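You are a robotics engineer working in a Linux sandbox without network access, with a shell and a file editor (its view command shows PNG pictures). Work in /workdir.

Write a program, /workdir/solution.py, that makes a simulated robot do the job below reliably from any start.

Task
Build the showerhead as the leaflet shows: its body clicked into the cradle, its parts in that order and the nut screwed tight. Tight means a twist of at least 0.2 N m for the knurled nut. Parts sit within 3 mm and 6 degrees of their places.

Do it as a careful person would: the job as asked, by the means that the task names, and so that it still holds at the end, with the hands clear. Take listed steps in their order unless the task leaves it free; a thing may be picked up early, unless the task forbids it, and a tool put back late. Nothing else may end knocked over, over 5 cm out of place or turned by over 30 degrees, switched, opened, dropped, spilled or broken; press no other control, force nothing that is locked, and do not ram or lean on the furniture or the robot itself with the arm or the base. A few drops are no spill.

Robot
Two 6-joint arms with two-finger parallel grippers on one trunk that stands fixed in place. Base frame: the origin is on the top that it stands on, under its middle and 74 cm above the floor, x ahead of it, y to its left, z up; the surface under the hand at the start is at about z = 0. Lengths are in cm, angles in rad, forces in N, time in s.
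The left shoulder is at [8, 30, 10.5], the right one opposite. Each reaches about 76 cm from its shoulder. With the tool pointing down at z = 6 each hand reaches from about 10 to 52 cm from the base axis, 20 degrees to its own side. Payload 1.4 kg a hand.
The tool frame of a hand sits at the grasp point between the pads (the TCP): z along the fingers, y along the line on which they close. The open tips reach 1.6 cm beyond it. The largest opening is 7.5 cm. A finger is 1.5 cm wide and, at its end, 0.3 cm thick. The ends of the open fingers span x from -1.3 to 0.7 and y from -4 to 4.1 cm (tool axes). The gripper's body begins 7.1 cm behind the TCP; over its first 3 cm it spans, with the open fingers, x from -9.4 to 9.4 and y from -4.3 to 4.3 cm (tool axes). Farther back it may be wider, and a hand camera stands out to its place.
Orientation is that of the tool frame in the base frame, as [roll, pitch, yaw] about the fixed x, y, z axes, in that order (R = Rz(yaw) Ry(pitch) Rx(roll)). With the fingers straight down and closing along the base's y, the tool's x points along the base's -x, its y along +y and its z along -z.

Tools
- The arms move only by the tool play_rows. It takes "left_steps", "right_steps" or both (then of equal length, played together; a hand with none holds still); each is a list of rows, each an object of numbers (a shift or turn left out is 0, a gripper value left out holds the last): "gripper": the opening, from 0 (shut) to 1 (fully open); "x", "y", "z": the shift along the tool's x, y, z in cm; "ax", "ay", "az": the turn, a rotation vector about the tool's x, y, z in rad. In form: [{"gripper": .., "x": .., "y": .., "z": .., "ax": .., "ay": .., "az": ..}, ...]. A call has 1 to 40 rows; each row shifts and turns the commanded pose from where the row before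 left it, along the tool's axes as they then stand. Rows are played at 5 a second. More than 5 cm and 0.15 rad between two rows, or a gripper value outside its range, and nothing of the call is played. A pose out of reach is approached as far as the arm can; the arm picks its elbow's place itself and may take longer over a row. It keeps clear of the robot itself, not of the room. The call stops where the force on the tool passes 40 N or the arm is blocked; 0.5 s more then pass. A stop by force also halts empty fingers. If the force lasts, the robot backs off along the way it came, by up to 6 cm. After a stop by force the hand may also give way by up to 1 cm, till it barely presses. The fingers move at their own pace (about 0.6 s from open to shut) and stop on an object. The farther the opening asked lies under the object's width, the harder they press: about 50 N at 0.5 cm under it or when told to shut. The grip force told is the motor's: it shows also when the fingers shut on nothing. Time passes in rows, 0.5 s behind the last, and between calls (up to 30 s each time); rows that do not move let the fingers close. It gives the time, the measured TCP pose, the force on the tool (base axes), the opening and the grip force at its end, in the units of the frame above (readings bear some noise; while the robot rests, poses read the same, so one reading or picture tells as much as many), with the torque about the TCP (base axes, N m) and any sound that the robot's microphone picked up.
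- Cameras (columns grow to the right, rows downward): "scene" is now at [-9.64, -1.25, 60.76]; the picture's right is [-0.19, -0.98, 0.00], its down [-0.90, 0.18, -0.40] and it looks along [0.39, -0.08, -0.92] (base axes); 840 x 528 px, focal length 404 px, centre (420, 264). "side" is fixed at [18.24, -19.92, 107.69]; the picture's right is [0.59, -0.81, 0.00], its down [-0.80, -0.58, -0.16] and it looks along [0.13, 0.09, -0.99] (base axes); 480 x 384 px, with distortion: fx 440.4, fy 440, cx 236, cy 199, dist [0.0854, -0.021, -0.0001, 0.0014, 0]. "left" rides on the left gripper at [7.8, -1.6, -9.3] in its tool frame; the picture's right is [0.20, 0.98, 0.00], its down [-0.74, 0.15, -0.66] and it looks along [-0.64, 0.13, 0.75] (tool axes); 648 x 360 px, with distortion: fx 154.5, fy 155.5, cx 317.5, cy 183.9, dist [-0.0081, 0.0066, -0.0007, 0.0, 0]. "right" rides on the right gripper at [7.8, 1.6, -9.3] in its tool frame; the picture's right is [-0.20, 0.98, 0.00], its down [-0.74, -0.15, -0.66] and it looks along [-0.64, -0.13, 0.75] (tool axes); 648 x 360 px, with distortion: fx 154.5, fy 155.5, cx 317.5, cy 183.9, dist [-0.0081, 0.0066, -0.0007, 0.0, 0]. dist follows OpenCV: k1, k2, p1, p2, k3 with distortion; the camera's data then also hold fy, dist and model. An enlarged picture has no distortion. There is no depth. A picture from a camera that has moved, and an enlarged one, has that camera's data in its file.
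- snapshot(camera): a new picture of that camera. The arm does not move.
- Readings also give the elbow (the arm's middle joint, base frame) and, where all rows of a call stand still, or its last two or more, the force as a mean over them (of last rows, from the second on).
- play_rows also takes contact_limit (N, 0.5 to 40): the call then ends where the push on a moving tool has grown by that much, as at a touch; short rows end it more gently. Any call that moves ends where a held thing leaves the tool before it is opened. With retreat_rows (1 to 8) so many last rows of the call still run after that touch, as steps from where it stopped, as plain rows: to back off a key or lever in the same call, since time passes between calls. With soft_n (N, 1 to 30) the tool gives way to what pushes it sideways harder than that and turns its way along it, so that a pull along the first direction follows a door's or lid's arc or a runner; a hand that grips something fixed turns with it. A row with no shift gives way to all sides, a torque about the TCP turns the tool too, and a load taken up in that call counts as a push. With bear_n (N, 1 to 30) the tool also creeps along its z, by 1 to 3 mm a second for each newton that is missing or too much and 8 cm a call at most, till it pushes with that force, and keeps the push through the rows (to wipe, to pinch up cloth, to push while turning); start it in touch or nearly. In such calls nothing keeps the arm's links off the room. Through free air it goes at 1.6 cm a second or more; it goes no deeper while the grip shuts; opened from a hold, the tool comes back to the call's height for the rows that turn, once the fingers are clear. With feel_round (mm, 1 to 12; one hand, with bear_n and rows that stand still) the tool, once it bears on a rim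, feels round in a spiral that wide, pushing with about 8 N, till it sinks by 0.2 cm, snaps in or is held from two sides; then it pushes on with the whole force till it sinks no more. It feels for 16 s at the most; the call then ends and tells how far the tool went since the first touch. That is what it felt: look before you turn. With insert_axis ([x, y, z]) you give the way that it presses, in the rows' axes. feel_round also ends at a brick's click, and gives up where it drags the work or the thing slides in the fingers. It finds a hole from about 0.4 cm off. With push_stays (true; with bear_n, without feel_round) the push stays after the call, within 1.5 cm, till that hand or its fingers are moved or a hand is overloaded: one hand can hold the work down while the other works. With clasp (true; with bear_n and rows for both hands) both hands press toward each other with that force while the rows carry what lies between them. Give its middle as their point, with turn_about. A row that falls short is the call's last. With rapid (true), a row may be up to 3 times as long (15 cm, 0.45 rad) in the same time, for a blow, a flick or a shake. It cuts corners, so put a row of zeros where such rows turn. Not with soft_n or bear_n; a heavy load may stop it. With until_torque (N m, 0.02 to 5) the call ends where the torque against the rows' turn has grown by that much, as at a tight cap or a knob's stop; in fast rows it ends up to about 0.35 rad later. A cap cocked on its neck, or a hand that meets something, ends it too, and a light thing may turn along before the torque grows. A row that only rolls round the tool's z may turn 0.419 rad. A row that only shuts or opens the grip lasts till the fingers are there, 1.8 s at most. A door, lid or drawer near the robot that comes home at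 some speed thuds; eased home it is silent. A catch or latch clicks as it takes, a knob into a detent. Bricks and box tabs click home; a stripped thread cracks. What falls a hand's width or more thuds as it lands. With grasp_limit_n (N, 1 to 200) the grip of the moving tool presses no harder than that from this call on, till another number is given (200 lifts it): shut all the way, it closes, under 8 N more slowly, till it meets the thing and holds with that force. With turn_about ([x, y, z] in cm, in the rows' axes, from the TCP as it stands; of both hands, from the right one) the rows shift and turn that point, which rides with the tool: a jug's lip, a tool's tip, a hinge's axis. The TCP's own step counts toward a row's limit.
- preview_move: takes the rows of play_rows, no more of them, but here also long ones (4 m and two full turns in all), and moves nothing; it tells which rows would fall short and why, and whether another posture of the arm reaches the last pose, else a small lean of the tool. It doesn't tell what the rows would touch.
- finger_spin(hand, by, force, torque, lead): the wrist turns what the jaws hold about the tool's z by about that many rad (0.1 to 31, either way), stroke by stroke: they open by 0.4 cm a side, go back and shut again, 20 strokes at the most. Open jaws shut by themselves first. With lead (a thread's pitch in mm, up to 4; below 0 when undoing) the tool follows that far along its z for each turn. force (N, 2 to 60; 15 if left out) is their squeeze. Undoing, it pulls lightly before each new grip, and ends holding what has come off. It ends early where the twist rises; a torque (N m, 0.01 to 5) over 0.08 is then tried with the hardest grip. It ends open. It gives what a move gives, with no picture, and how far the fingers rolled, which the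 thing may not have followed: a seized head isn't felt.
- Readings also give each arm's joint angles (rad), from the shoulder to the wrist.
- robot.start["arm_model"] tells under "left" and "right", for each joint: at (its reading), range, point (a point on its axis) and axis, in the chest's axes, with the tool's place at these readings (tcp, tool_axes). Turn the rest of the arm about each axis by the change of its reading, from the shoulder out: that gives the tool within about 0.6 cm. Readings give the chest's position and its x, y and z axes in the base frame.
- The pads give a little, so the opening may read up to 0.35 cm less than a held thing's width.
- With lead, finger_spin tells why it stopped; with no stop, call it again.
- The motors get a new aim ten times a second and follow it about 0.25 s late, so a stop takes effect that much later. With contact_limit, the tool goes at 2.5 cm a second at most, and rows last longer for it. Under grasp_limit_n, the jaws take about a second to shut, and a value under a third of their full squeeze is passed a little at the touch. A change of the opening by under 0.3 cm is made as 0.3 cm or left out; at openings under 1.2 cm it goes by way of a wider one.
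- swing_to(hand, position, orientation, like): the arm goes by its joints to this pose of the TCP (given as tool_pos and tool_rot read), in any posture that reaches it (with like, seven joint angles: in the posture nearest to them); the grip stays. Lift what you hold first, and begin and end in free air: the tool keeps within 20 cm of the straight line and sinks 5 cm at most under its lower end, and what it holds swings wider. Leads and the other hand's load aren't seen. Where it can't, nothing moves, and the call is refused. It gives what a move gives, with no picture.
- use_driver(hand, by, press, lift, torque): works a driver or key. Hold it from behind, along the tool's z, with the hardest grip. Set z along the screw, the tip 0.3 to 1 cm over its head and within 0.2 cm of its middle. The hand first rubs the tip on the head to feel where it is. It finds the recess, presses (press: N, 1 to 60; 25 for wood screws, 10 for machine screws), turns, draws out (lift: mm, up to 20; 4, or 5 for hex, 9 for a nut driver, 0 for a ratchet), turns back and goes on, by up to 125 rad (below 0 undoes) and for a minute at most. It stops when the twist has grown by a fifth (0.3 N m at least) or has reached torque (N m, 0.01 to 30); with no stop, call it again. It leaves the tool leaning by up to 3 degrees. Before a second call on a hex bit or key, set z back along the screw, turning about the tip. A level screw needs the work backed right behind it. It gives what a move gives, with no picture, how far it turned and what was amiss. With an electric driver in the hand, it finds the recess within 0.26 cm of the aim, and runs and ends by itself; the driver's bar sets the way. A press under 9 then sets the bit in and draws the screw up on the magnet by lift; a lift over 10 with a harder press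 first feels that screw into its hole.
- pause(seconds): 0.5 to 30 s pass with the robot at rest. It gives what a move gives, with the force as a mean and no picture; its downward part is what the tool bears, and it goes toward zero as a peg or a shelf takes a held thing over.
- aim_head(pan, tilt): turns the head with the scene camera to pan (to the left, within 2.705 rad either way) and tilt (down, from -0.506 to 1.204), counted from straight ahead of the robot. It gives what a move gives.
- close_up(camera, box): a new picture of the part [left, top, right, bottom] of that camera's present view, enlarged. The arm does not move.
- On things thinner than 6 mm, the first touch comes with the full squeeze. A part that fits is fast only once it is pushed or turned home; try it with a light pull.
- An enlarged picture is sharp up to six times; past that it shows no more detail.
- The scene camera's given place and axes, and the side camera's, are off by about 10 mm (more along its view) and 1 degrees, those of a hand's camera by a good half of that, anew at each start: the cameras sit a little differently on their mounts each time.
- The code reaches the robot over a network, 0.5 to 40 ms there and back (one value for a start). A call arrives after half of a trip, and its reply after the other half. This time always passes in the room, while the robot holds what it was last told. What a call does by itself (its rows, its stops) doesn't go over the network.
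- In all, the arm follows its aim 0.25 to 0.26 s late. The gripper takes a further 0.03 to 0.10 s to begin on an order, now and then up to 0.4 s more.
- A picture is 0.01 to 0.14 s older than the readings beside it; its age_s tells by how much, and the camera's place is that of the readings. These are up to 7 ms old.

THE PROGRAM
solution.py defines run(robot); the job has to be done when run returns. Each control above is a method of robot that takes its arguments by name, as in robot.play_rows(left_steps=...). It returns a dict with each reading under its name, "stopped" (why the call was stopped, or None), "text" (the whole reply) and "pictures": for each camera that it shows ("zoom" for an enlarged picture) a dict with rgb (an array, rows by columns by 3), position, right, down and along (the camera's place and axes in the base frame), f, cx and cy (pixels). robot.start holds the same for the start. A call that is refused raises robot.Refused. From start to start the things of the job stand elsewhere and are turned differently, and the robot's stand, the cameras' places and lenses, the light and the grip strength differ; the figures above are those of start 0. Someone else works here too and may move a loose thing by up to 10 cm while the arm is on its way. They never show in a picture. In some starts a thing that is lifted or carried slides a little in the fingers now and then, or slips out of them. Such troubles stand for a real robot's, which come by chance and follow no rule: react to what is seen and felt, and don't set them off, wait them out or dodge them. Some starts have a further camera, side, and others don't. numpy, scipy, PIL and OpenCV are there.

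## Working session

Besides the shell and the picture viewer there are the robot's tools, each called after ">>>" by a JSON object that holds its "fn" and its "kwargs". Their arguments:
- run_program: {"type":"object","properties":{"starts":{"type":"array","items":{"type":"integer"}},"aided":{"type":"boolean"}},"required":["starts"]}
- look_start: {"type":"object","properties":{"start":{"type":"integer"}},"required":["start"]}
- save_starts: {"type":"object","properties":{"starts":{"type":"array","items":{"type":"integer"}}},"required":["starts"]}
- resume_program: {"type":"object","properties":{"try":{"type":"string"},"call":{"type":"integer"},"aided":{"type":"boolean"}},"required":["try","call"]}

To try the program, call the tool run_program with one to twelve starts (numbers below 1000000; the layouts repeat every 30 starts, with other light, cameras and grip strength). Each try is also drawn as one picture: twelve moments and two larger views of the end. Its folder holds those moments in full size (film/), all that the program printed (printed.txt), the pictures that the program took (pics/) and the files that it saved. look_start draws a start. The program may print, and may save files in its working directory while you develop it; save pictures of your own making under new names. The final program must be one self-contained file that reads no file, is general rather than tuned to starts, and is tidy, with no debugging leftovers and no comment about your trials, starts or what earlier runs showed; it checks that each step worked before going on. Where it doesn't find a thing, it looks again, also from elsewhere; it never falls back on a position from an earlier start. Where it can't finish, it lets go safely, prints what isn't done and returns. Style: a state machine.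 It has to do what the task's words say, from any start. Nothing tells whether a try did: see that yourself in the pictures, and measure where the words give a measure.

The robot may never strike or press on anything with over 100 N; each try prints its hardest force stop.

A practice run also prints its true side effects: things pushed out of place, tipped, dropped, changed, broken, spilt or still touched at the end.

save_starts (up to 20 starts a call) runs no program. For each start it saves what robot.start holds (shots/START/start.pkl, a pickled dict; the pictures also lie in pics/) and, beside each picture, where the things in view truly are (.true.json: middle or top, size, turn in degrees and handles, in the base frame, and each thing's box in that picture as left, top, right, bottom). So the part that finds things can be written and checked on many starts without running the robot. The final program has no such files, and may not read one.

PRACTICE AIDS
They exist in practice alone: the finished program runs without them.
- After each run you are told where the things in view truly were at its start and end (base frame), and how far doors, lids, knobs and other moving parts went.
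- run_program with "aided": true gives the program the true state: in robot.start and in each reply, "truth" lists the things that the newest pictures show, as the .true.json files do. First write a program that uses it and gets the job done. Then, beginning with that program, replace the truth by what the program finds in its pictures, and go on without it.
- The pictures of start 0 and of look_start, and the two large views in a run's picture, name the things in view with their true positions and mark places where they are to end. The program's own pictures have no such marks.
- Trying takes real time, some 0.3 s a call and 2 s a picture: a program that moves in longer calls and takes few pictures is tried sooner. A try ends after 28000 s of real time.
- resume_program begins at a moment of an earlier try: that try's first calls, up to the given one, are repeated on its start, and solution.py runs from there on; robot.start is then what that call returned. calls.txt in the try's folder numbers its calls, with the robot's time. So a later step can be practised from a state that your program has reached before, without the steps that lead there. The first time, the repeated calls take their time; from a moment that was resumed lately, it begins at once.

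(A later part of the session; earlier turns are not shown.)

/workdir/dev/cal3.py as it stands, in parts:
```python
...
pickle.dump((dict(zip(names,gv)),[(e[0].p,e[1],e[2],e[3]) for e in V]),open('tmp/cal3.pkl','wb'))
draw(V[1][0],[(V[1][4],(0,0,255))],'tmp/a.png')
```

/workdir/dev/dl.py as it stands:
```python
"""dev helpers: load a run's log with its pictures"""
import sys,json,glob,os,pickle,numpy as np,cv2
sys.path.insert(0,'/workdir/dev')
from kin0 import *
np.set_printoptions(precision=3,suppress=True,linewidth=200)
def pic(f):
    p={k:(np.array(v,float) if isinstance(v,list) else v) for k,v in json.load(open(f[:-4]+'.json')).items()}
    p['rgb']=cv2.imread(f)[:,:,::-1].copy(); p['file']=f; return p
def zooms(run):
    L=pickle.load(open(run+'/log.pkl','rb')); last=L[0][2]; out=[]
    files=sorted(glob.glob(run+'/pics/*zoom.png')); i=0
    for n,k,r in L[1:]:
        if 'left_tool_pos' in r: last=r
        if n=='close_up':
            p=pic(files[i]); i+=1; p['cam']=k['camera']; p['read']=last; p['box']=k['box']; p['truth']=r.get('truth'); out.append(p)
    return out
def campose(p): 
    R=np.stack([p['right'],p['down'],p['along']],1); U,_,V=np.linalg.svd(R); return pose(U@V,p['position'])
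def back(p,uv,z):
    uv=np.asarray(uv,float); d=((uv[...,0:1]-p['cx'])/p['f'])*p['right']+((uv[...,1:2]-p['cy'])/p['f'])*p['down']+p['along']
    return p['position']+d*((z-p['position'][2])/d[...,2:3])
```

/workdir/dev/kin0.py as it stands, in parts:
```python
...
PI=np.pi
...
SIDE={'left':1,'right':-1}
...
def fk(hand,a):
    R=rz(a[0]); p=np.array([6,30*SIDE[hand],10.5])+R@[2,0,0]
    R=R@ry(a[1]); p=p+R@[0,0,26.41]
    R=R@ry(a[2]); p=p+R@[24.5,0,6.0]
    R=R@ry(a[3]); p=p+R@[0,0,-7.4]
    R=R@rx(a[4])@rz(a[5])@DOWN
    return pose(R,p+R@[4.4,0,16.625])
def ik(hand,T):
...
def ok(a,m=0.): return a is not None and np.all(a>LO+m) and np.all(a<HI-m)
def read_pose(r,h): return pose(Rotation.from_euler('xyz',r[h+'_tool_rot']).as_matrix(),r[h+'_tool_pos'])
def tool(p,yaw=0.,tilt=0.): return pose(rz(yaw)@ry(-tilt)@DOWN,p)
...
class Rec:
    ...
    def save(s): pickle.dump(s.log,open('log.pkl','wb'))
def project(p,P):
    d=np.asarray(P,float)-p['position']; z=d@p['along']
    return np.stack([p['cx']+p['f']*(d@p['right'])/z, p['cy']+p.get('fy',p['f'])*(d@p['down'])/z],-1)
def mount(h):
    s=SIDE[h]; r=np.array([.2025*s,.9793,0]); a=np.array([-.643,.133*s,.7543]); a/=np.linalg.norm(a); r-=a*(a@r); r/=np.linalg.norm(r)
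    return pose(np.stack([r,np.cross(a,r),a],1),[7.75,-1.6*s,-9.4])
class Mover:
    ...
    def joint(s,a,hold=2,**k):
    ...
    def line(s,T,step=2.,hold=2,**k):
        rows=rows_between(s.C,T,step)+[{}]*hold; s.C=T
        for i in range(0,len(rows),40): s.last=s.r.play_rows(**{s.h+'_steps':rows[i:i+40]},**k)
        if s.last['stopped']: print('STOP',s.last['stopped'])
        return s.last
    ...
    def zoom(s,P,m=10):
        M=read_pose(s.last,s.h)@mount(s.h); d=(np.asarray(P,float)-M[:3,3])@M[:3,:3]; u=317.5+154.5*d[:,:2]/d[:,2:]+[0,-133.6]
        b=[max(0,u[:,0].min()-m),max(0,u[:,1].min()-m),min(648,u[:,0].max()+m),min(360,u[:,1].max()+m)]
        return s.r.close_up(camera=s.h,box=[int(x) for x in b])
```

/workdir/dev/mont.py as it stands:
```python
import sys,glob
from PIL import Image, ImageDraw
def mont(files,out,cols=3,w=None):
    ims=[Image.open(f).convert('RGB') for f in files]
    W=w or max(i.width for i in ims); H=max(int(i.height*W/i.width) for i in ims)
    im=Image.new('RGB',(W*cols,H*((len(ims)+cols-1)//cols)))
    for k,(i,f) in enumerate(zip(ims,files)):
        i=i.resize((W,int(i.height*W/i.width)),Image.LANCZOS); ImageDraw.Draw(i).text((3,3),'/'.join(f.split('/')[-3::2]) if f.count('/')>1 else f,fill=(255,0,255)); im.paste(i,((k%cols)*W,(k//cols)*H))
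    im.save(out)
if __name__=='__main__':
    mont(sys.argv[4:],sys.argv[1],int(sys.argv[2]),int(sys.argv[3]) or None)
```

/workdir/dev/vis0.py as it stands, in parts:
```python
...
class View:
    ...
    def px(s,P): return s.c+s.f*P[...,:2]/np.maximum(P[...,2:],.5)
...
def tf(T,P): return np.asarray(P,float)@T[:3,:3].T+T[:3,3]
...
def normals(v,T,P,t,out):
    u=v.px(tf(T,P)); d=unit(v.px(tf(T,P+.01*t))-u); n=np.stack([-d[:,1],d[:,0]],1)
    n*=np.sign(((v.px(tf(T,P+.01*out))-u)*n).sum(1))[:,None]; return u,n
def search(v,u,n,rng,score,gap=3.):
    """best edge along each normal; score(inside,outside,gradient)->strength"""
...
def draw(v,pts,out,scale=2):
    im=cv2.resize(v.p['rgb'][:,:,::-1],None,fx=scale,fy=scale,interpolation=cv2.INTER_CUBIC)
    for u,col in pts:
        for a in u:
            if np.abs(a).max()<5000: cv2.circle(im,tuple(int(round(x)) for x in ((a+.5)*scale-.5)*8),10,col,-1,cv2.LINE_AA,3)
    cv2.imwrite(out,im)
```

>>> {"fn": "run_program", "kwargs": {"starts": [1], "aided": true}}

```text
start 1: the program ran to its end; ended at 41 s after 38 calls; force stops 0; side effects: none; picture: runs/008_start1/film.png
truly, at the start (base frame, cm): mesh strainer middle [6.5, 16.2, 0.4], turned -173.0 degrees; pleated filter middle [54.2, 22.1, 0.5], turned -55.0 degrees; bead cartridge middle [15.3, -0.2, 0.5], turned -121.0 degrees; spray rotor middle [48.8, 32.8, 0.4], turned 5.0 degrees; spindle seal middle [22.6, 4.3, 0.4], turned 35.0 degrees; spray plate middle [46.2, 10.9, 0.8], turned -170.0 degrees; showerhead body middle [39.4, -31.3, 3.5], turned -145.0 degrees; knurled nut middle [41.8, -4.7, 0.7], turned 174.0 degrees; showerhead leaflet middle [65.5, -6.9, 13.3], turned -88.0 degrees
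truly, at the end (base frame, cm): mesh strainer middle [6.5, 16.2, 0.4], turned -173.0 degrees; pleated filter middle [54.2, 22.1, 0.5], turned -55.0 degrees; bead cartridge middle [15.3, -0.2, 0.5], turned -121.0 degrees; spray rotor middle [48.8, 32.8, 0.4], turned 5.0 degrees; spindle seal middle [22.6, 4.3, 0.4], turned 35.0 degrees; spray plate middle [46.2, 10.9, 0.8], turned -170.0 degrees; showerhead body middle [39.4, -31.3, 3.5], turned -145.0 degrees; knurled nut middle [41.8, -4.7, 0.7], turned 174.0 degrees; showerhead leaflet middle [65.5, -6.9, 13.3], turned -88.0 degrees
('x', 1) [-0.22206552 -0.90033251  1.30256139 -2.30361862 -0.80063194 -0.55416582]
('x', -1) [ 0.0228949   0.05745993  0.22357016 -0.12661429 -1.22787219  0.64395674]
('y', 1) [ 0.00920971 -0.30177523  0.49092726 -0.95699584 -1.35761457 -0.03040865]
```

```bash
cd /workdir; cat > dev/fing.py <<'E'
from vis0 import *
Z=zooms('runs/008_start1'); print(len(Z))
ims=[]
for i in (0,2,4,6,8,9,7,10):
    p=Z[i]; T=read_pose(p['read'],'left'); ax=0 if i>=8 else 1; big=i in(7,10)
    s=16 if big else 45; u,v=np.meshgrid((np.arange(560)-280)/s,(np.arange(560)-(500 if big else 430))/s)
    P=np.zeros(u.shape+(3,)); P[...,ax]=u; P[...,2]=v; uv=project(p,tf(T,P)).astype(np.float32)-.5
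    im=cv2.remap(np.clip(p['rgb'][:,:,::-1]*1.6,0,255).astype(np.uint8),uv[...,0],uv[...,1],cv2.INTER_LINEAR)
    st=5 if big else 1
    for k in range(-35,20,st):
        x=int(280+k*s); y=int((500 if big else 430)+k*s); c=(0,0,255) if k==0 else (255,200,0)
        o=im.copy(); cv2.line(o,(x,0),(x,560),c,1); cv2.line(o,(0,y),(560,y),c,1); im=cv2.addWeighted(im,.6,o,.4,0)
    cv2.putText(im,f"{'xy'[ax]}-z w={p['read']['left_gripper_width']} grid {st}",(5,20),0,.6,(255,0,255),2); ims.append(im)
ims.append(0*ims[0])
cv2.imwrite('tmp/a.png',np.vstack([np.hstack(ims[i:i+3]) for i in (0,3,6)]))
E
python3 dev/fing.py
```

```text
11
```

View /workdir/tmp/a.png

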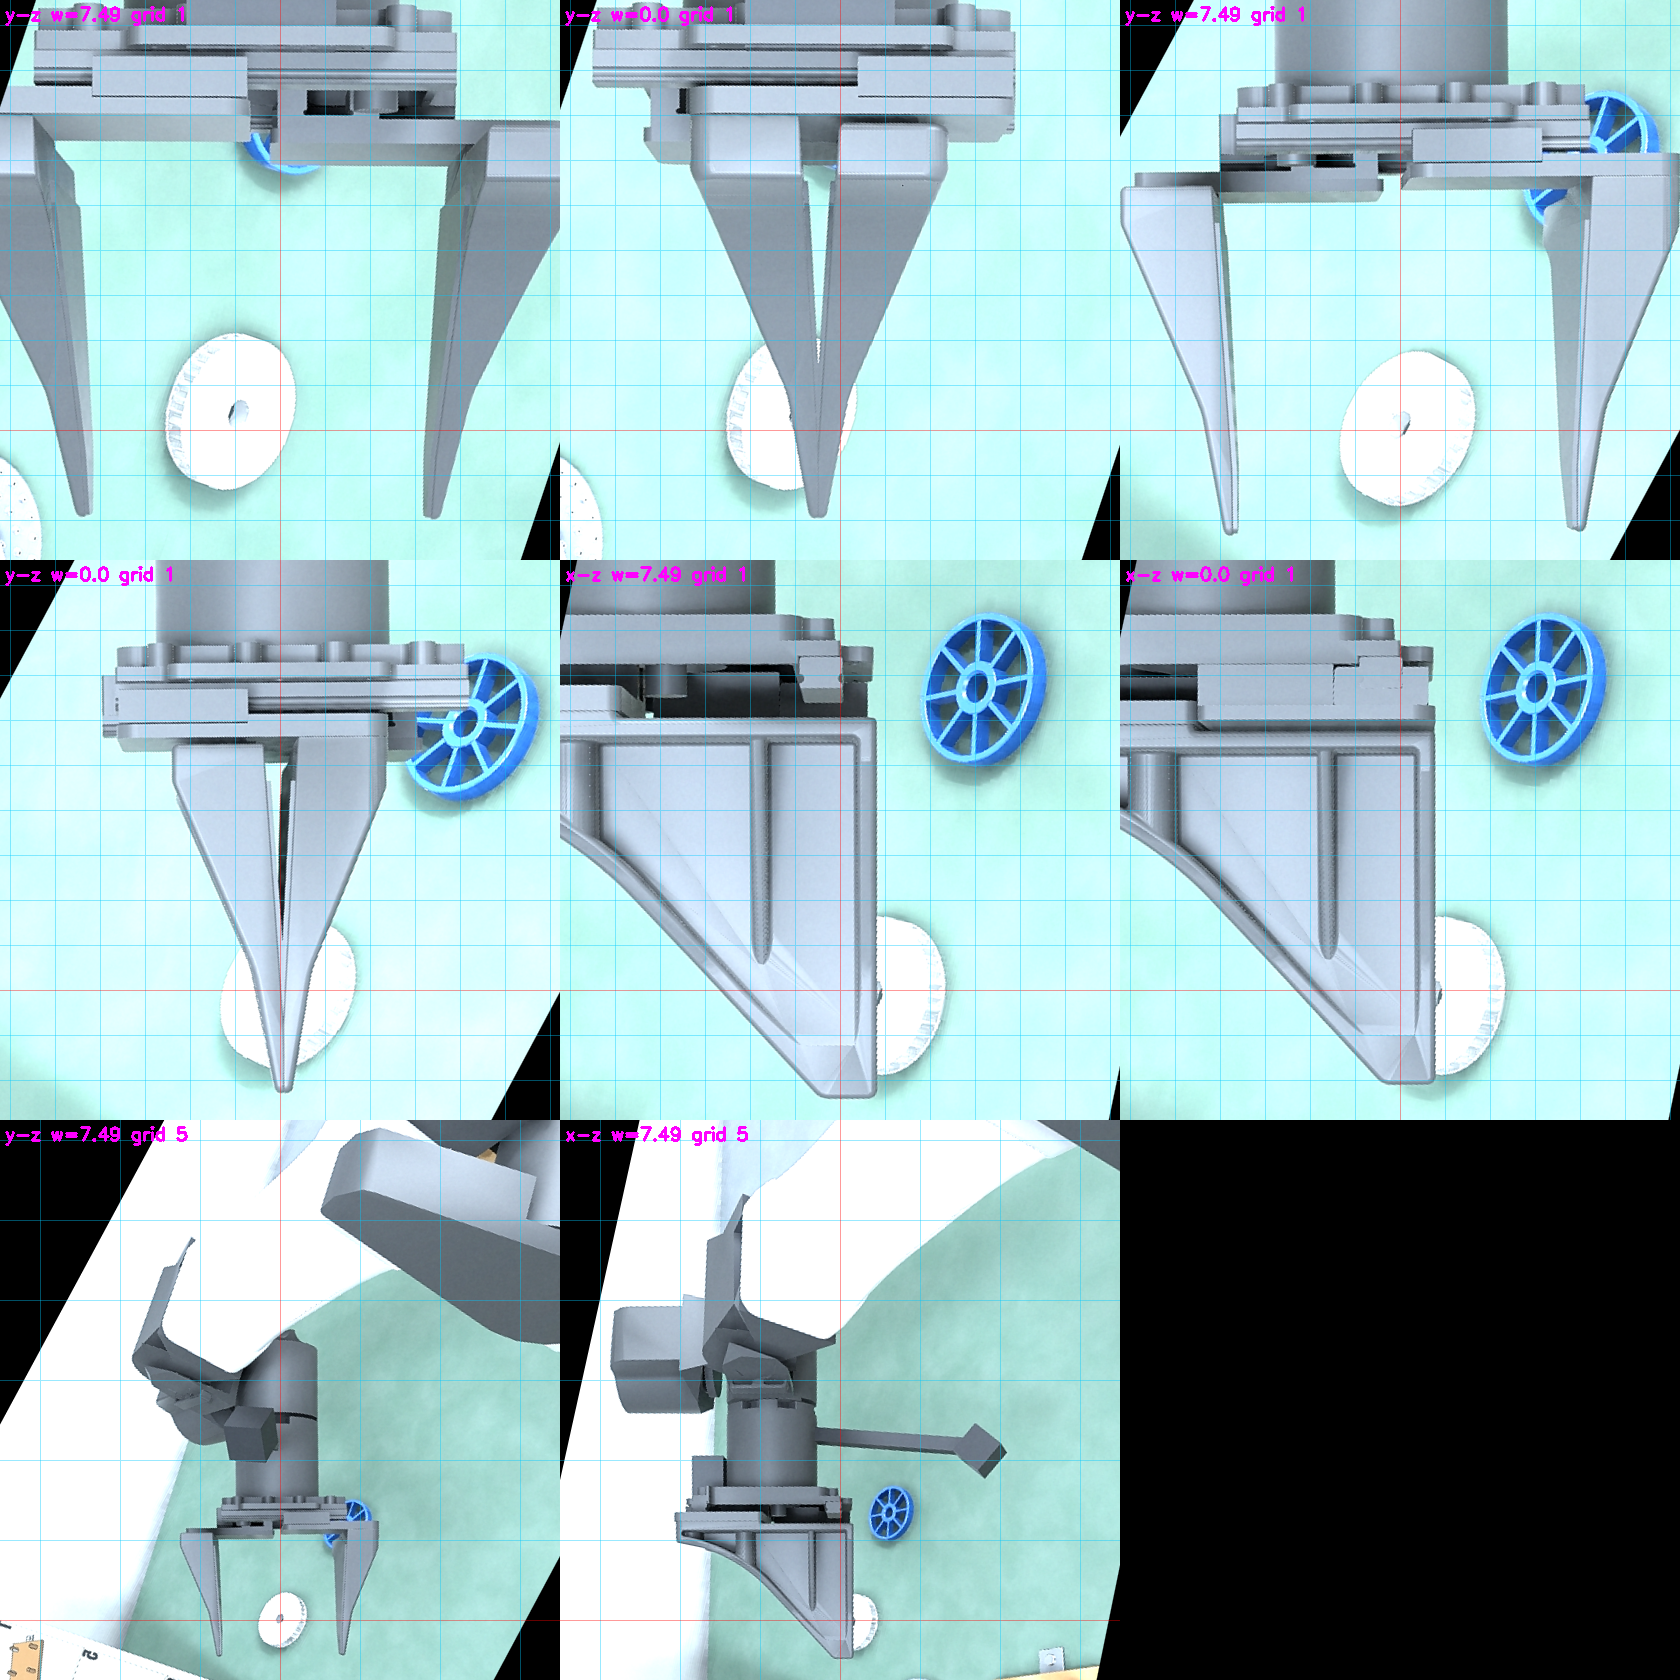

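```bash
cd /workdir; cat > dev/e4.py <<'E'
def run(robot):
    robot=Rec(robot); rng=np.random.default_rng(3)
    M={h:Mover(robot,h) for h in SIDE}
    def ball(c,r,z): return np.array([[c[0]+r*np.cos(t),c[1]+r*np.sin(t),k] for t in np.arange(8)*PI/4 for k in (0,z)])
    def visit(m,T,zmin):
        a=ik(m.h,T)
        if not ok(a,.05): return False
        a0=ik(m.h,m.C)
        low=min(fk(m.h,a0+(a-a0)*t)[2,3] for t in np.linspace(0,1,12))
        if low<zmin: return False
        m.joint(a,3); return True
    m=M['right']; home=ik('right',m.C); cup=np.array([45.63,-26.94]); hd=np.array([np.cos(np.radians(-145)),np.sin(np.radians(-145))]); n=0
    while n<14:
        T=tool([rng.uniform(28,52),rng.uniform(-48,-14),rng.uniform(10.5,17)],rng.uniform(-2.6,2.6),rng.uniform(-.2,.7))
        K=T@mount('right'); B=np.r_[ball(cup,5,7),ball(cup+hd*19,1.5,3)]; d=(B-K[:3,3])@K[:3,:3]; u=d[:,:2]/d[:,2:]
        if d[:,2].min()<3 or np.abs(u[:,0]).max()>1.9 or u[:,1].min()<-1.1 or u[:16,1].max()>.12 or d[:16,2].mean()>24: continue
        if not visit(m,T,10.3): continue
        n+=1; m.zoom(B,20); m.zoom(B[:16],12); robot.close_up(camera='right',box=[0,0,648,360])
    m.joint(home)
    m=M['left']; home=ik('left',m.C)
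    for c,r in (((48.8,32.8),2.9),((46.2,10.9),4.4),((41.8,-4.7),1.5),((22.6,4.3),1.),((15.3,-.2),2.9),((6.5,16.2),2.9),((54.2,22.1),2.9)):
        az=np.arctan2(c[1]-30,c[0]-6); dist=np.hypot(c[1]-30,c[0]-6); tilt=max(0,(dist-38)*.035)
        for back,z,tl in ((0,9,0),(0,4.5,0),(-2,4.5,.3)):
            if not visit(m,tool([c[0]-back*np.cos(az),c[1]-back*np.sin(az),z],az,tilt+tl),min(z,m.C[2,3])-1): print('skip',c,z); continue
            m.zoom(ball(c,r,1.5),14)
        T=m.C.copy(); T[2,3]=10; m.line(T)
    m.joint(home)
    robot.save()
E
cat dev/kin0.py dev/e4.py > solution.py
```

```text
(no output)
```

>>> {"fn": "run_program", "kwargs": {"starts": [1], "aided": true}}

```text
start 1: the program ran to its end; ended at 112 s after 107 calls; force stops 0; side effects: none; picture: runs/009_start1/film.png
truly, at the start (base frame, cm): mesh strainer middle [6.5, 16.2, 0.4], turned -173.0 degrees; pleated filter middle [54.2, 22.1, 0.5], turned -55.0 degrees; bead cartridge middle [15.3, -0.2, 0.5], turned -121.0 degrees; spray rotor middle [48.8, 32.8, 0.4], turned 5.0 degrees; spindle seal middle [22.6, 4.3, 0.4], turned 35.0 degrees; spray plate middle [46.2, 10.9, 0.8], turned -170.0 degrees; showerhead body middle [39.4, -31.3, 3.5], turned -145.0 degrees; knurled nut middle [41.8, -4.7, 0.7], turned 174.0 degrees; showerhead leaflet middle [65.5, -6.9, 13.3], turned -88.0 degrees
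truly, at the end (base frame, cm): mesh strainer middle [6.5, 16.2, 0.4], turned -173.0 degrees; pleated filter middle [54.2, 22.1, 0.5], turned -55.0 degrees; bead cartridge middle [15.3, -0.2, 0.5], turned -121.0 degrees; spray rotor middle [48.8, 32.8, 0.4], turned 5.0 degrees; spindle seal middle [22.6, 4.3, 0.4], turned 35.0 degrees; spray plate middle [46.2, 10.9, 0.8], turned -170.0 degrees; showerhead body middle [39.4, -31.3, 3.5], turned -145.0 degrees; knurled nut middle [41.8, -4.7, 0.7], turned 174.0 degrees; showerhead leaflet middle [65.5, -6.9, 13.3], turned -88.0 degrees
```

```bash
cd /workdir/runs; F=($(ls 009_start1/pics/*zoom.png)); echo ${#F[@]}; python3 ../dev/mont.py ../tmp/m.png 4 420 ${F[1]} ${F[4]} ${F[7]} ${F[10]} ${F[13]} ${F[16]} ${F[0]} ${F[3]} ${F[43]} ${F[46]} ${F[49]} ${F[52]} ${F[55]} ${F[58]} ${F[61]} ${F[57]}
```

```text
63
```

View /workdir/tmp/m.png

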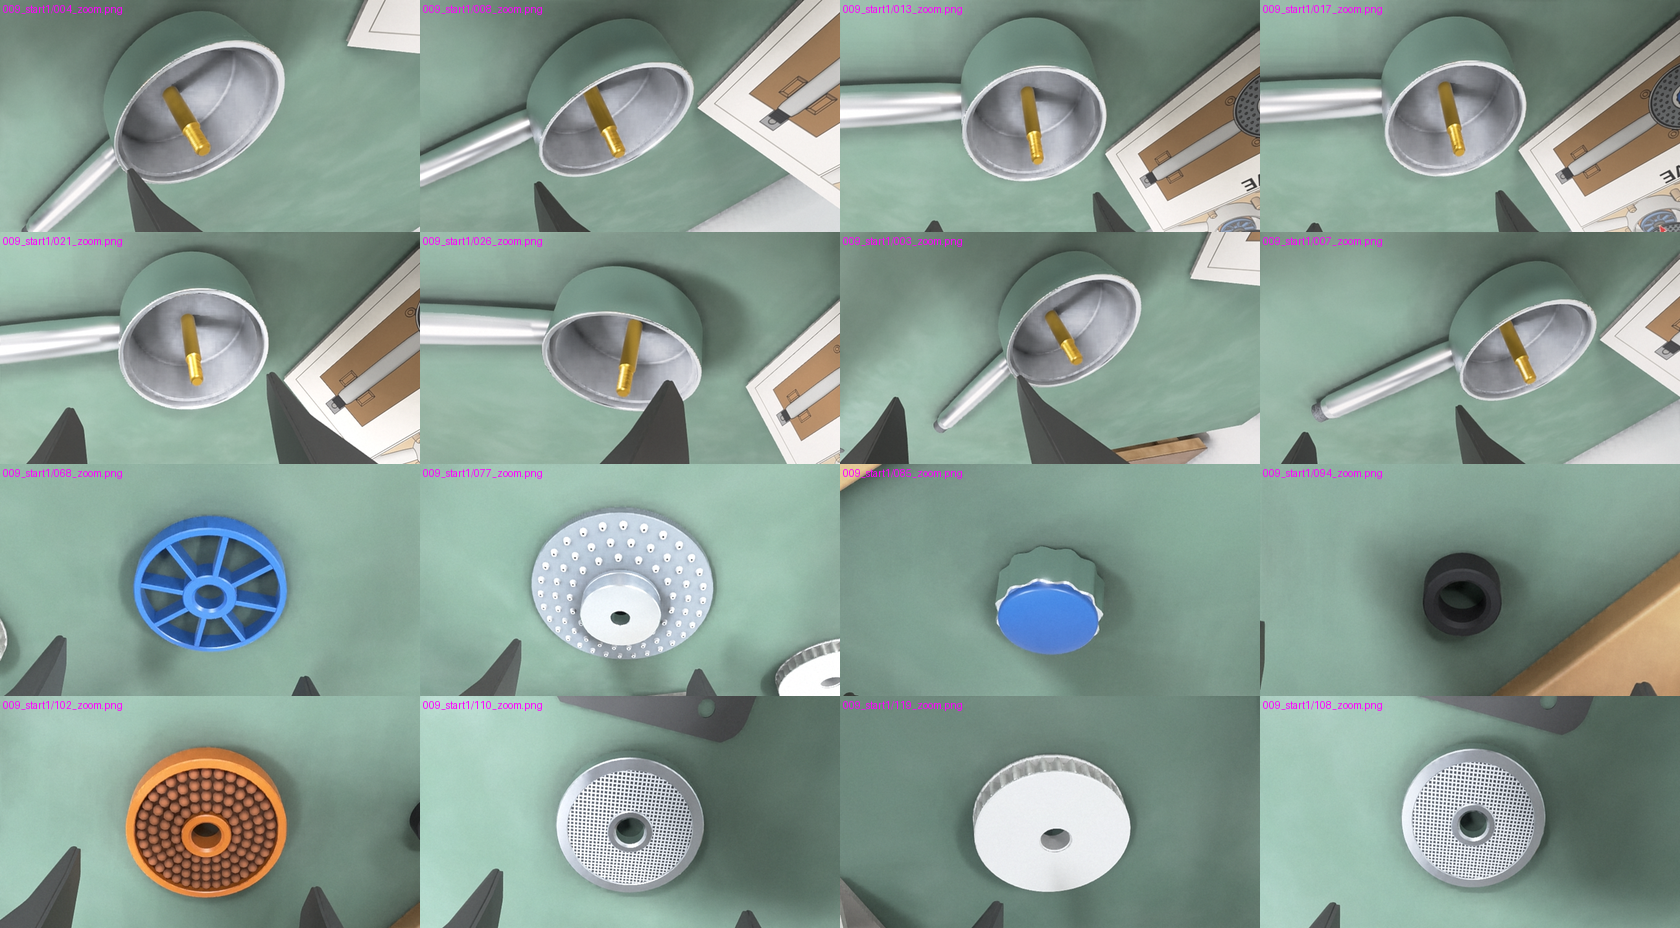

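```bash
cd /workdir; mkdir -p src; cat > src/10_geometry.py <<'E'
# ---------------------------------------------------------------- geometry

PI = np.pi
UP = np.array([0.0, 0.0, 1.0])
DOWN = np.diag([-1.0, 1.0, -1.0])  # tool axes with the fingers pointing down


def axis_turn(axis, angle):
    """Rotation(s) about a coordinate axis; angle may be an array."""
    angle = np.asarray(angle, float)
    i, j = (axis + 1) % 3, (axis + 2) % 3
    R = np.zeros(angle.shape + (3, 3))
    R[..., axis, axis] = 1
    R[..., i, i] = R[..., j, j] = np.cos(angle)
    R[..., j, i] = np.sin(angle)
    R[..., i, j] = -R[..., j, i]
    return R


def rx(angle):
    return axis_turn(0, angle)


def ry(angle):
    return axis_turn(1, angle)


def rz(angle):
    return axis_turn(2, angle)


def rot(vector):
    return cv2.Rodrigues(np.array(vector, float))[0]


def rotvec(R):
    return Rotation.from_matrix(R).as_rotvec()


def pose(R=np.eye(3), p=(0, 0, 0)):
    R, p = np.asarray(R, float), np.asarray(p, float)
    T = np.zeros(np.broadcast_shapes(R.shape[:-2], p.shape[:-1]) + (4, 4))
    T[..., :3, :3], T[..., :3, 3], T[..., 3, 3] = R, p, 1
    return T


def shift(x=0.0, y=0.0, z=0.0):
    return pose(p=(x, y, z))


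def nudge(x):
    """The small motion given by a shift and a rotation vector."""
    return pose(rot(x[3:6]), x[:3])


def unnudge(T):
    return np.concatenate([T[..., :3, 3], rotvec(T[..., :3, :3])], -1)


def inv(T):
    R = np.swapaxes(T[..., :3, :3], -1, -2)
    return pose(R, -(R @ T[..., :3, 3:])[..., 0])


def apply(T, points):
    return np.asarray(points, float) @ np.swapaxes(T[..., :3, :3], -1, -2) + (
        T[..., None, :3, 3] if T.ndim > 2 else T[:3, 3])


def norm(v):
    return np.linalg.norm(v, axis=-1)


def unit(v):
    return v / np.maximum(norm(v), 1e-9)[..., None]


def wrap(angle):
    return (angle + PI) % (2 * PI) - PI


def heading(T):
    return np.arctan2(T[1, 0], T[0, 0])


def lean(T):
    """The angle between a thing's z axis and the vertical."""
    return np.arccos(np.clip(T[2, 2], -1, 1))


def flat(x, y, yaw=0.0, z=0.0):
    return pose(rz(yaw), (x, y, z))


def ring(radius, z=0.0, count=12):
    a = np.arange(count) * 2 * PI / count
    return np.c_[radius * np.cos(a), radius * np.sin(a), np.full(count, z)]


def corners(lo, hi):
    return np.array(list(itertools.product(*zip(lo, hi))), float)


def jacobian(f, x, step=1e-5):
    y = f(x)
    return y, np.stack([(f(x + step * e) - y) / step for e in np.eye(len(x))], -1)


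E
cat > src/00_head.py <<'E'
"""Builds the filter showerhead of the leaflet. Lengths are in cm, angles in rad."""
import itertools
from dataclasses import dataclass, field

import cv2
import numpy as np
from scipy.spatial.transform import Rotation

E
cat > src/20_kinematics.py <<'E'
# -------------------------------------------------------------- kinematics

class Kinematics:
    """One arm. Its six joint angles are counted from the pose with the upper
    arm upright, the forearm ahead and the fingers down.

    The nominal model matches the robot's readings. The true model adds the
    errors that are learnt from the hand camera: a shifted base, joint offsets,
    the camera's seat, play in the gears and the wrist's sag.
    """

    SHOULDER, UPPER, FORE, DROP = 2.0, 26.41, np.array([24.5, 0.0, 6.0]), 7.4
    WRIST_TO_TCP = np.array([4.4, 0.0, 16.625])
    BASE, OFFSET, SEAT, PLAY, SAG = (slice(0, 6), slice(6, 12), slice(12, 18),
                                     slice(18, 24), slice(24, 26))
    PRIOR = np.r_[np.zeros(18), np.radians([.16, .03, .03, .04, .1, .05]), .007, .015]
    SPREAD = np.r_[[.7] * 3, .02, .02, .001, .02, .02, .025, .04, .03, .03,
                   [.45] * 3, [.009] * 3, [.0006] * 6, .004, .004]

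    def __init__(self, hand, start):
        model = start["arm_model"][hand]
        self.hand = hand
        self.side = 1 if hand == "left" else -1
        self.origin = np.r_[model["point"][0][:2], model["point"][1][2] + start["chest position"][2]]
        ends = np.array([self.from_reading(q) for q in np.array(model["range"]).T])
        self.lo, self.hi = ends.min(0), ends.max(0)
        self.nominal_mount = inv(self.read_pose(start)) @ camera_pose(start["pictures"][hand])
        self.errors = self.PRIOR.copy()

    def read_pose(self, reply):
        R = Rotation.from_euler("xyz", reply[self.hand + "_tool_rot"]).as_matrix()
        return pose(R, reply[self.hand + "_tool_pos"])

    def from_reading(self, q):
        s = self.side
        return np.array([-s * q[0], q[1], q[3] - PI / 2, q[4] - PI / 2, s * (q[5] - PI / 2), s * q[6]])

    def to_reading(self, a):
        s = self.side
        return [float(q) for q in (-s * a[0], a[1], 0, a[2] + PI / 2, a[3] + PI / 2,
                                   s * a[4] + PI / 2, s * a[5])]

    def chain(self, a):
        """Shoulder, elbow, forearm end, wrist and tool pose for joint angles a."""
        R = rz(a[..., 0])
        shoulder = self.origin + R[..., 0] * self.SHOULDER
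        R = R @ ry(a[..., 1])
        elbow = shoulder + R[..., 2] * self.UPPER
        R = R @ ry(a[..., 2])
        end = elbow + R @ self.FORE
        R = R @ ry(a[..., 3])
        wrist = end - R[..., 2] * self.DROP
        R = R @ rx(a[..., 4]) @ rz(a[..., 5]) @ DOWN
        return shoulder, elbow, end, wrist, pose(R, wrist + R @ self.WRIST_TO_TCP)

    def forward(self, a):
        return self.chain(a)[-1]

    def inverse(self, T):
        """Joint angles for nominal tool pose(s) T; NaN where out of reach."""
        R = T[..., :3, :3]
        w = T[..., :3, 3] - R @ self.WRIST_TO_TCP - self.origin
        swivel = np.arctan2(w[..., 1], w[..., 0])
        M = rz(-swivel) @ R @ DOWN
        pitch = np.arctan2(M[..., 0, 2], M[..., 2, 2])
        r = norm(w[..., :2]) - self.SHOULDER + self.DROP * np.sin(pitch)
        z = w[..., 2] + self.DROP * np.cos(pitch)
        upper, fore = self.UPPER, norm(self.FORE)
        c = (r * r + z * z - upper ** 2 - fore ** 2) / (2 * upper * fore)
        bend = np.arccos(np.where(abs(c) < 1, c, np.nan))
        lift = np.arctan2(r, z) - np.arctan2(fore * np.sin(bend), upper + fore * c)
        elbow = bend - np.arctan2(self.FORE[0], self.FORE[2])
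        return np.stack([swivel, lift, elbow, pitch - lift - elbow,
                         np.arcsin(np.clip(-M[..., 1, 2], -1, 1)),
                         np.arctan2(M[..., 1, 0], M[..., 1, 1])], -1)

    def room(self, a):
        """How far the joints are from their ends and the elbow from straight."""
        bend = a[..., 2] + np.arctan2(self.FORE[0], self.FORE[2])
        spare = np.minimum(np.minimum(a - self.lo, self.hi - a).min(-1), bend - 0.12)
        return np.nan_to_num(spare, nan=-1.0)

    def _base(self, errors):
        return pose(p=self.origin) @ nudge(errors[self.BASE]) @ pose(p=-self.origin)

    def _bias(self, a, errors):
        pitch = a[..., 1:4].sum(-1)
        bias = np.zeros_like(a) + errors[self.OFFSET]
        bias[..., 3] -= errors[self.SAG][0] * 1.5 * np.sin(pitch)
        bias[..., 4] -= errors[self.SAG][1] * 0.7 * np.cos(pitch) * np.sin(a[..., 4])
        return bias

    def true_pose(self, a, slack=0.0, errors=None):
        """Where the tool really is; slack is each gear's side of its play, -1 to 1."""
        errors = self.errors if errors is None else errors
        return self._base(errors) @ self.forward(a + self._bias(a, errors) + slack * errors[self.PLAY])

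    def true_inverse(self, T):
        a = self.inverse(inv(self._base(self.errors)) @ T)
        return a - self._bias(a, self.errors)

    def mount(self, errors=None):
        """The hand camera's pose in the tool frame."""
        return self.nominal_mount @ nudge((self.errors if errors is None else errors)[self.SEAT])


def camera_pose(picture):
    axes = np.stack([picture["right"], picture["down"], picture["along"]], 1)
    return pose(Rotation.from_matrix(axes).as_matrix(), picture["position"])


E
cat > dev/geo.py <<'E'
"""true camera poses for start 1, from the tour"""
import vis0, dl, pickle, numpy as np, cv2
from vis0 import View, search, normals, draw, least_squares
for f in ('00_head','10_geometry','20_kinematics'): exec(open(f'/workdir/src/{f}.py').read())
start=pickle.load(open('/workdir/shots/1/start.pkl','rb')); K={h:Kinematics(h,start) for h in ('left','right')}
def slacks(run):
    L=pickle.load(open(run+'/log.pkl','rb')); out={}
    for h,k in K.items():
        s=np.zeros(6); a0=k.inverse(k.read_pose(L[0][2]))
        for n,_,r in L[1:]:
            if 'left_tool_pos' not in r: continue
            a=k.inverse(k.read_pose(r)); s=np.clip(s-(a-a0)/.003,-1,1); a0=a; out[h,r['clock']]=(a,s)
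    return out
G,V=pickle.load(open('/workdir/tmp/cal3.pkl','rb')); S=slacks('/workdir/runs/007_start1')
for h,k in K.items():
    D=[(S[h,p['read']['clock']],T) for p,T,r,cov in V if r=='runs/007_start1' and p['cam']==h and np.sqrt(np.trace(cov[3:,3:]))<.02]
    A=np.array([d[0][0] for d in D]); SL=np.array([d[0][1] for d in D]); TT=np.array([d[1] for d in D])
    raw=lambda x:unnudge(inv(k.true_pose(A,SL,x))@inv(TT)@inv(k.mount(x)))
    r=least_squares(lambda x:np.r_[(raw(x)/[.03,.03,.03,.001,.001,.001]).ravel(),(x-k.PRIOR)/k.SPREAD],k.PRIOR,x_scale=k.SPREAD); k.errors=r.x
    if __name__=='__main__': print(h,raw(r.x).std(0),(r.x-k.PRIOR)/k.SPREAD)
def views(run):
    S=slacks(run); out=[]
    for p in dl.zooms(run):
        v=View(p)
        if p['cam'] in K: k=K[p['cam']]; v.T=k.true_pose(*S[p['cam'],p['read']['clock']])@k.mount()
        out.append(v)
    return out
E
cd dev; python3 geo.py; cd ..; cat > dev/rect.py <<'E'
from geo import *
V=views('/workdir/runs/009_start1')
def side(v,c,az=None,s=60,w=5.5,h=8):
    # picture mapped onto the upright plane through c that faces the camera
    d=np.r_[c,0]-v.T[:3,3]; d[2]=0; e=np.cross(unit(d),UP) if az is None else np.array([np.cos(az),np.sin(az),0])
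    u,z=np.meshgrid(np.arange(-w*s,w*s)/s,np.arange(h*s,-s,-1)/s); P=np.r_[c,0]+u[...,None]*e+z[...,None]*UP
    uv=v.px(apply(inv(v.T),P)).astype(np.float32); im=cv2.remap(v.p['rgb'][:,:,::-1],uv[...,0],uv[...,1],cv2.INTER_CUBIC); o=im.copy()
    for k in range(-20,20):
        col=(0,0,255) if k==0 else (255,100,0); cv2.line(o,(int((w+k)*s),0),(int((w+k)*s),2000),col,1); cv2.line(o,(0,int((h-k)*s)),(3000,int((h-k)*s)),col,1)
    return cv2.addWeighted(im,.65,o,.35,0)
cup=np.array([45.63,-26.94])
a=np.hstack([side(V[1],cup,s=70),side(V[7],cup,s=70)])
b=side(V[3],cup+np.array([np.cos(np.radians(-145)),np.sin(np.radians(-145))])*11,np.radians(-145),s=70,w=11,h=5)
cv2.imwrite('/workdir/tmp/a.png',np.vstack([a,b]))
E
cd dev; python3 rect.py
```

```text
left [0.025 0.026 0.024 0.001 0.001 0.001] [-0.614  0.122 -0.102  0.115 -1.216 -0.001 -0.014  0.953 -0.126 -0.298 -0.026  0.096  0.603 -0.577 -1.011 -0.123 -0.017 -0.208  0.056 -0.343  0.222  0.187  0.049 -0.545 -0.14  -0.268]
right [0.023 0.024 0.033 0.001 0.001 0.001] [-1.432 -0.256 -0.343 -0.054 -0.639  0.003  0.056  0.468 -0.484 -0.68   0.065 -0.389  0.81   0.414  1.258 -1.372  0.037 -0.035  0.158 -0.302 -0.055 -0.204 -0.514  0.468 -1.01  -0.827]
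```

View /workdir/tmp/a.png

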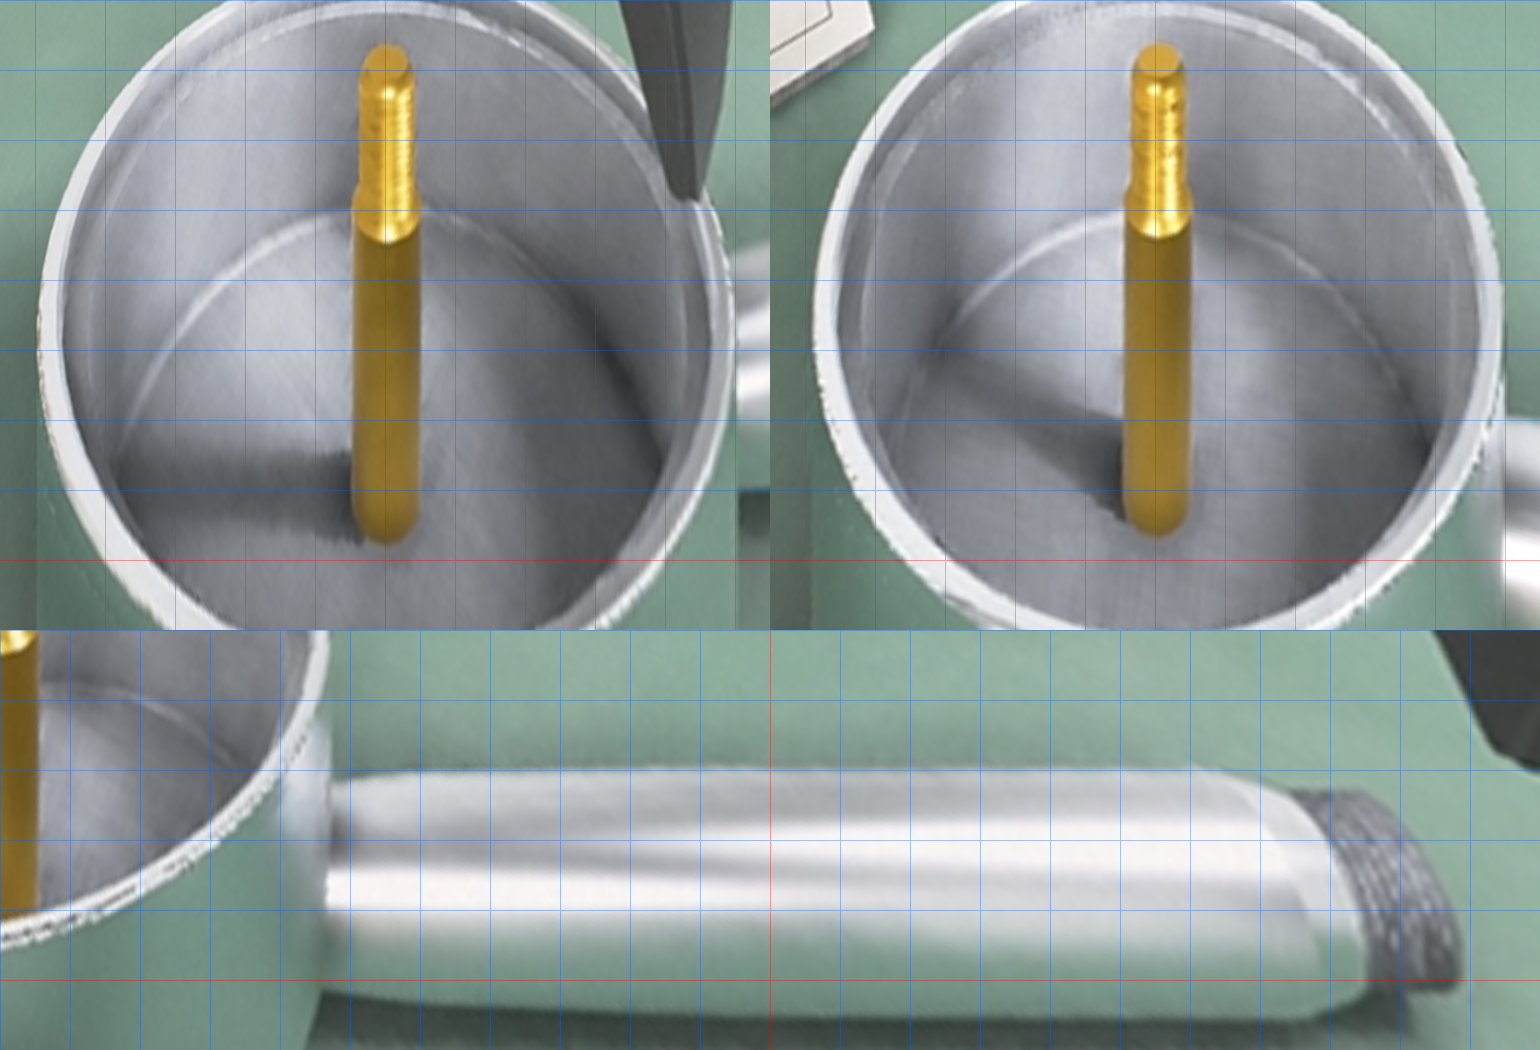

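```bash
cd /workdir/dev; cat > dims.py <<'E'
from geo import *
V=views('/workdir/runs/009_start1')
def anyedge(i,o,G):
    d=np.linalg.norm(G,axis=-1); return d,d>8
def fitc(views,c,circles,rng0=.12,tag=''):
    # circles: name,r,z,arc ('all','near','far'); the centre is shared
    x=np.r_[c,[k for _,r,z,_ in circles for k in (r,z)]]; x0=x.copy()
    for rng in (rng0,rng0*.7,.05,.03):
        M=[]
        for v in views:
            T=inv(v.T); a0=np.arctan2(v.T[1,3]-x[1],v.T[0,3]-x[0])
            for i,(nm,_,_,arc) in enumerate(circles):
                a=a0+{'all':np.linspace(0,2*PI,60),'near':np.linspace(-1.1,1.1,30),'far':PI+np.linspace(-1.5,1.5,36)}[arc]; o=np.c_[np.cos(a),np.sin(a),0*a]
                P=o*x[2+2*i]+[x[0],x[1],x[3+2*i]]; u,n=normals(v,T,P,np.c_[-o[:,1],o[:,0],0*a],o); q,g=search(v,u,n,max(1.5,rng*v.f/apply(T,P)[:,2].mean()),anyedge); M.append((v,T,i,o[g],q[g],n[g]))
        f=lambda x:np.concatenate([((v.px(apply(T,o*x[2+2*i]+[x[0],x[1],x[3+2*i]]))-q)*n).sum(1) for v,T,i,o,q,n in M]+[(x-x0)*3])
        r=least_squares(f,x,loss='cauchy',f_scale=.6); x=r.x
    print(tag,x[:2].round(2),' '.join(f'{c[0]}: r={x[2+2*i]:.3f} z={x[3+2*i]:.3f};' for i,c in enumerate(circles)),'res',np.median(abs(r.fun)).round(2))
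    v=views[1 if len(views)>1 else 0]; draw(v,[(v.px(apply(inv(v.T),ring(x[2+2*i],x[3+2*i],70)+[x[0],x[1],0])),(0,0,255)) for i in range(len(circles))],f'/workdir/tmp/d_{tag}.png')
    return x
fitc(V[1:42:3],[45.63,-26.94],[('rimout_far',4.7,4.95,'far'),('rimout_near',4.7,4.95,'near'),('rimin',4.4,5.0,'all'),('foot',4.6,.2,'near'),('tip',.31,7.1,'all')],.2,'cup')
P=lambda k:V[42+3*k:45+3*k]
fitc(P(0),[48.8,32.8],[('top',2.72,.8,'far'),('bot',2.72,0,'near'),('in',2.5,.8,'all'),('hole',.55,.8,'all'),('hub',.95,.8,'far')],tag='rotor')
fitc(P(1),[46.2,10.9],[('top',4.27,.4,'far'),('bot',4.27,0,'near'),('hub',1.8,1.6,'all'),('hole',.45,1.6,'all')],tag='plate')
fitc(P(2),[41.8,-4.7],[('cap',1.25,1.43,'all')],tag='nut')
fitc(P(3),[22.6,4.3],[('top',.9,.8,'far'),('bot',.9,0,'near'),('hole',.58,.8,'all')],tag='seal')
fitc(P(4),[15.3,-.2],[('top',2.9,1,'far'),('bot',2.9,0,'near'),('in',2.6,1,'all'),('hole',.55,1,'all'),('hub',.9,1,'all')],tag='cart')
fitc(P(5),[6.5,16.2],[('top',2.9,.8,'all'),('in',2.5,.8,'all'),('hole',.6,.8,'all'),('hub',.9,.8,'all')],tag='strainer')
fitc(P(6),[54.2,22.1],[('top',2.9,1,'all'),('bot',2.9,0,'near'),('hole',.58,1,'all')],tag='filter')
E
python3 dims.py; cd ../tmp; python3 - <<'E'
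import cv2,numpy as np
ims=[cv2.imread(f'd_{k}.png')[60:700,330:970] for k in 'cup rotor plate nut seal cart strainer filter'.split()]
cv2.imwrite('a.png',cv2.resize(np.vstack([np.hstack(ims[:4]),np.hstack(ims[4:])]),None,fx=.75,fy=.75,interpolation=cv2.INTER_AREA))
E
```

```text
cup [ 45.67 -27.07] rimout_far: r=4.649 z=5.071; rimout_near: r=4.696 z=5.036; rimin: r=4.418 z=4.998; foot: r=4.488 z=0.255; tip: r=0.292 z=7.015; res 0.51
rotor [48.66 32.78] top: r=2.513 z=1.140; bot: r=2.760 z=0.466; in: r=2.501 z=1.155; hole: r=0.542 z=1.088; hub: r=1.093 z=0.854; res 0.29
plate [46.2  10.96] top: r=4.073 z=0.601; bot: r=4.292 z=0.171; hub: r=1.886 z=1.781; hole: r=0.448 z=1.793; res 0.47
nut [41.73 -4.51] cap: r=1.277 z=1.516; res 0.66
seal [22.47  4.36] top: r=0.892 z=1.044; bot: r=0.883 z=0.356; hole: r=0.543 z=0.999; res 0.37
cart [15.11  0.05] top: r=2.811 z=1.361; bot: r=2.816 z=0.511; in: r=2.507 z=1.372; hole: r=0.533 z=1.305; hub: r=0.872 z=1.356; res 0.28
strainer [ 6.38 16.27] top: r=2.876 z=0.867; in: r=2.377 z=1.078; hole: r=0.625 z=0.993; hub: r=0.908 z=1.086; res 0.51
filter [54.01 22.12] top: r=2.895 z=1.394; bot: r=2.889 z=0.543; hole: r=0.542 z=1.434; res 0.46
```

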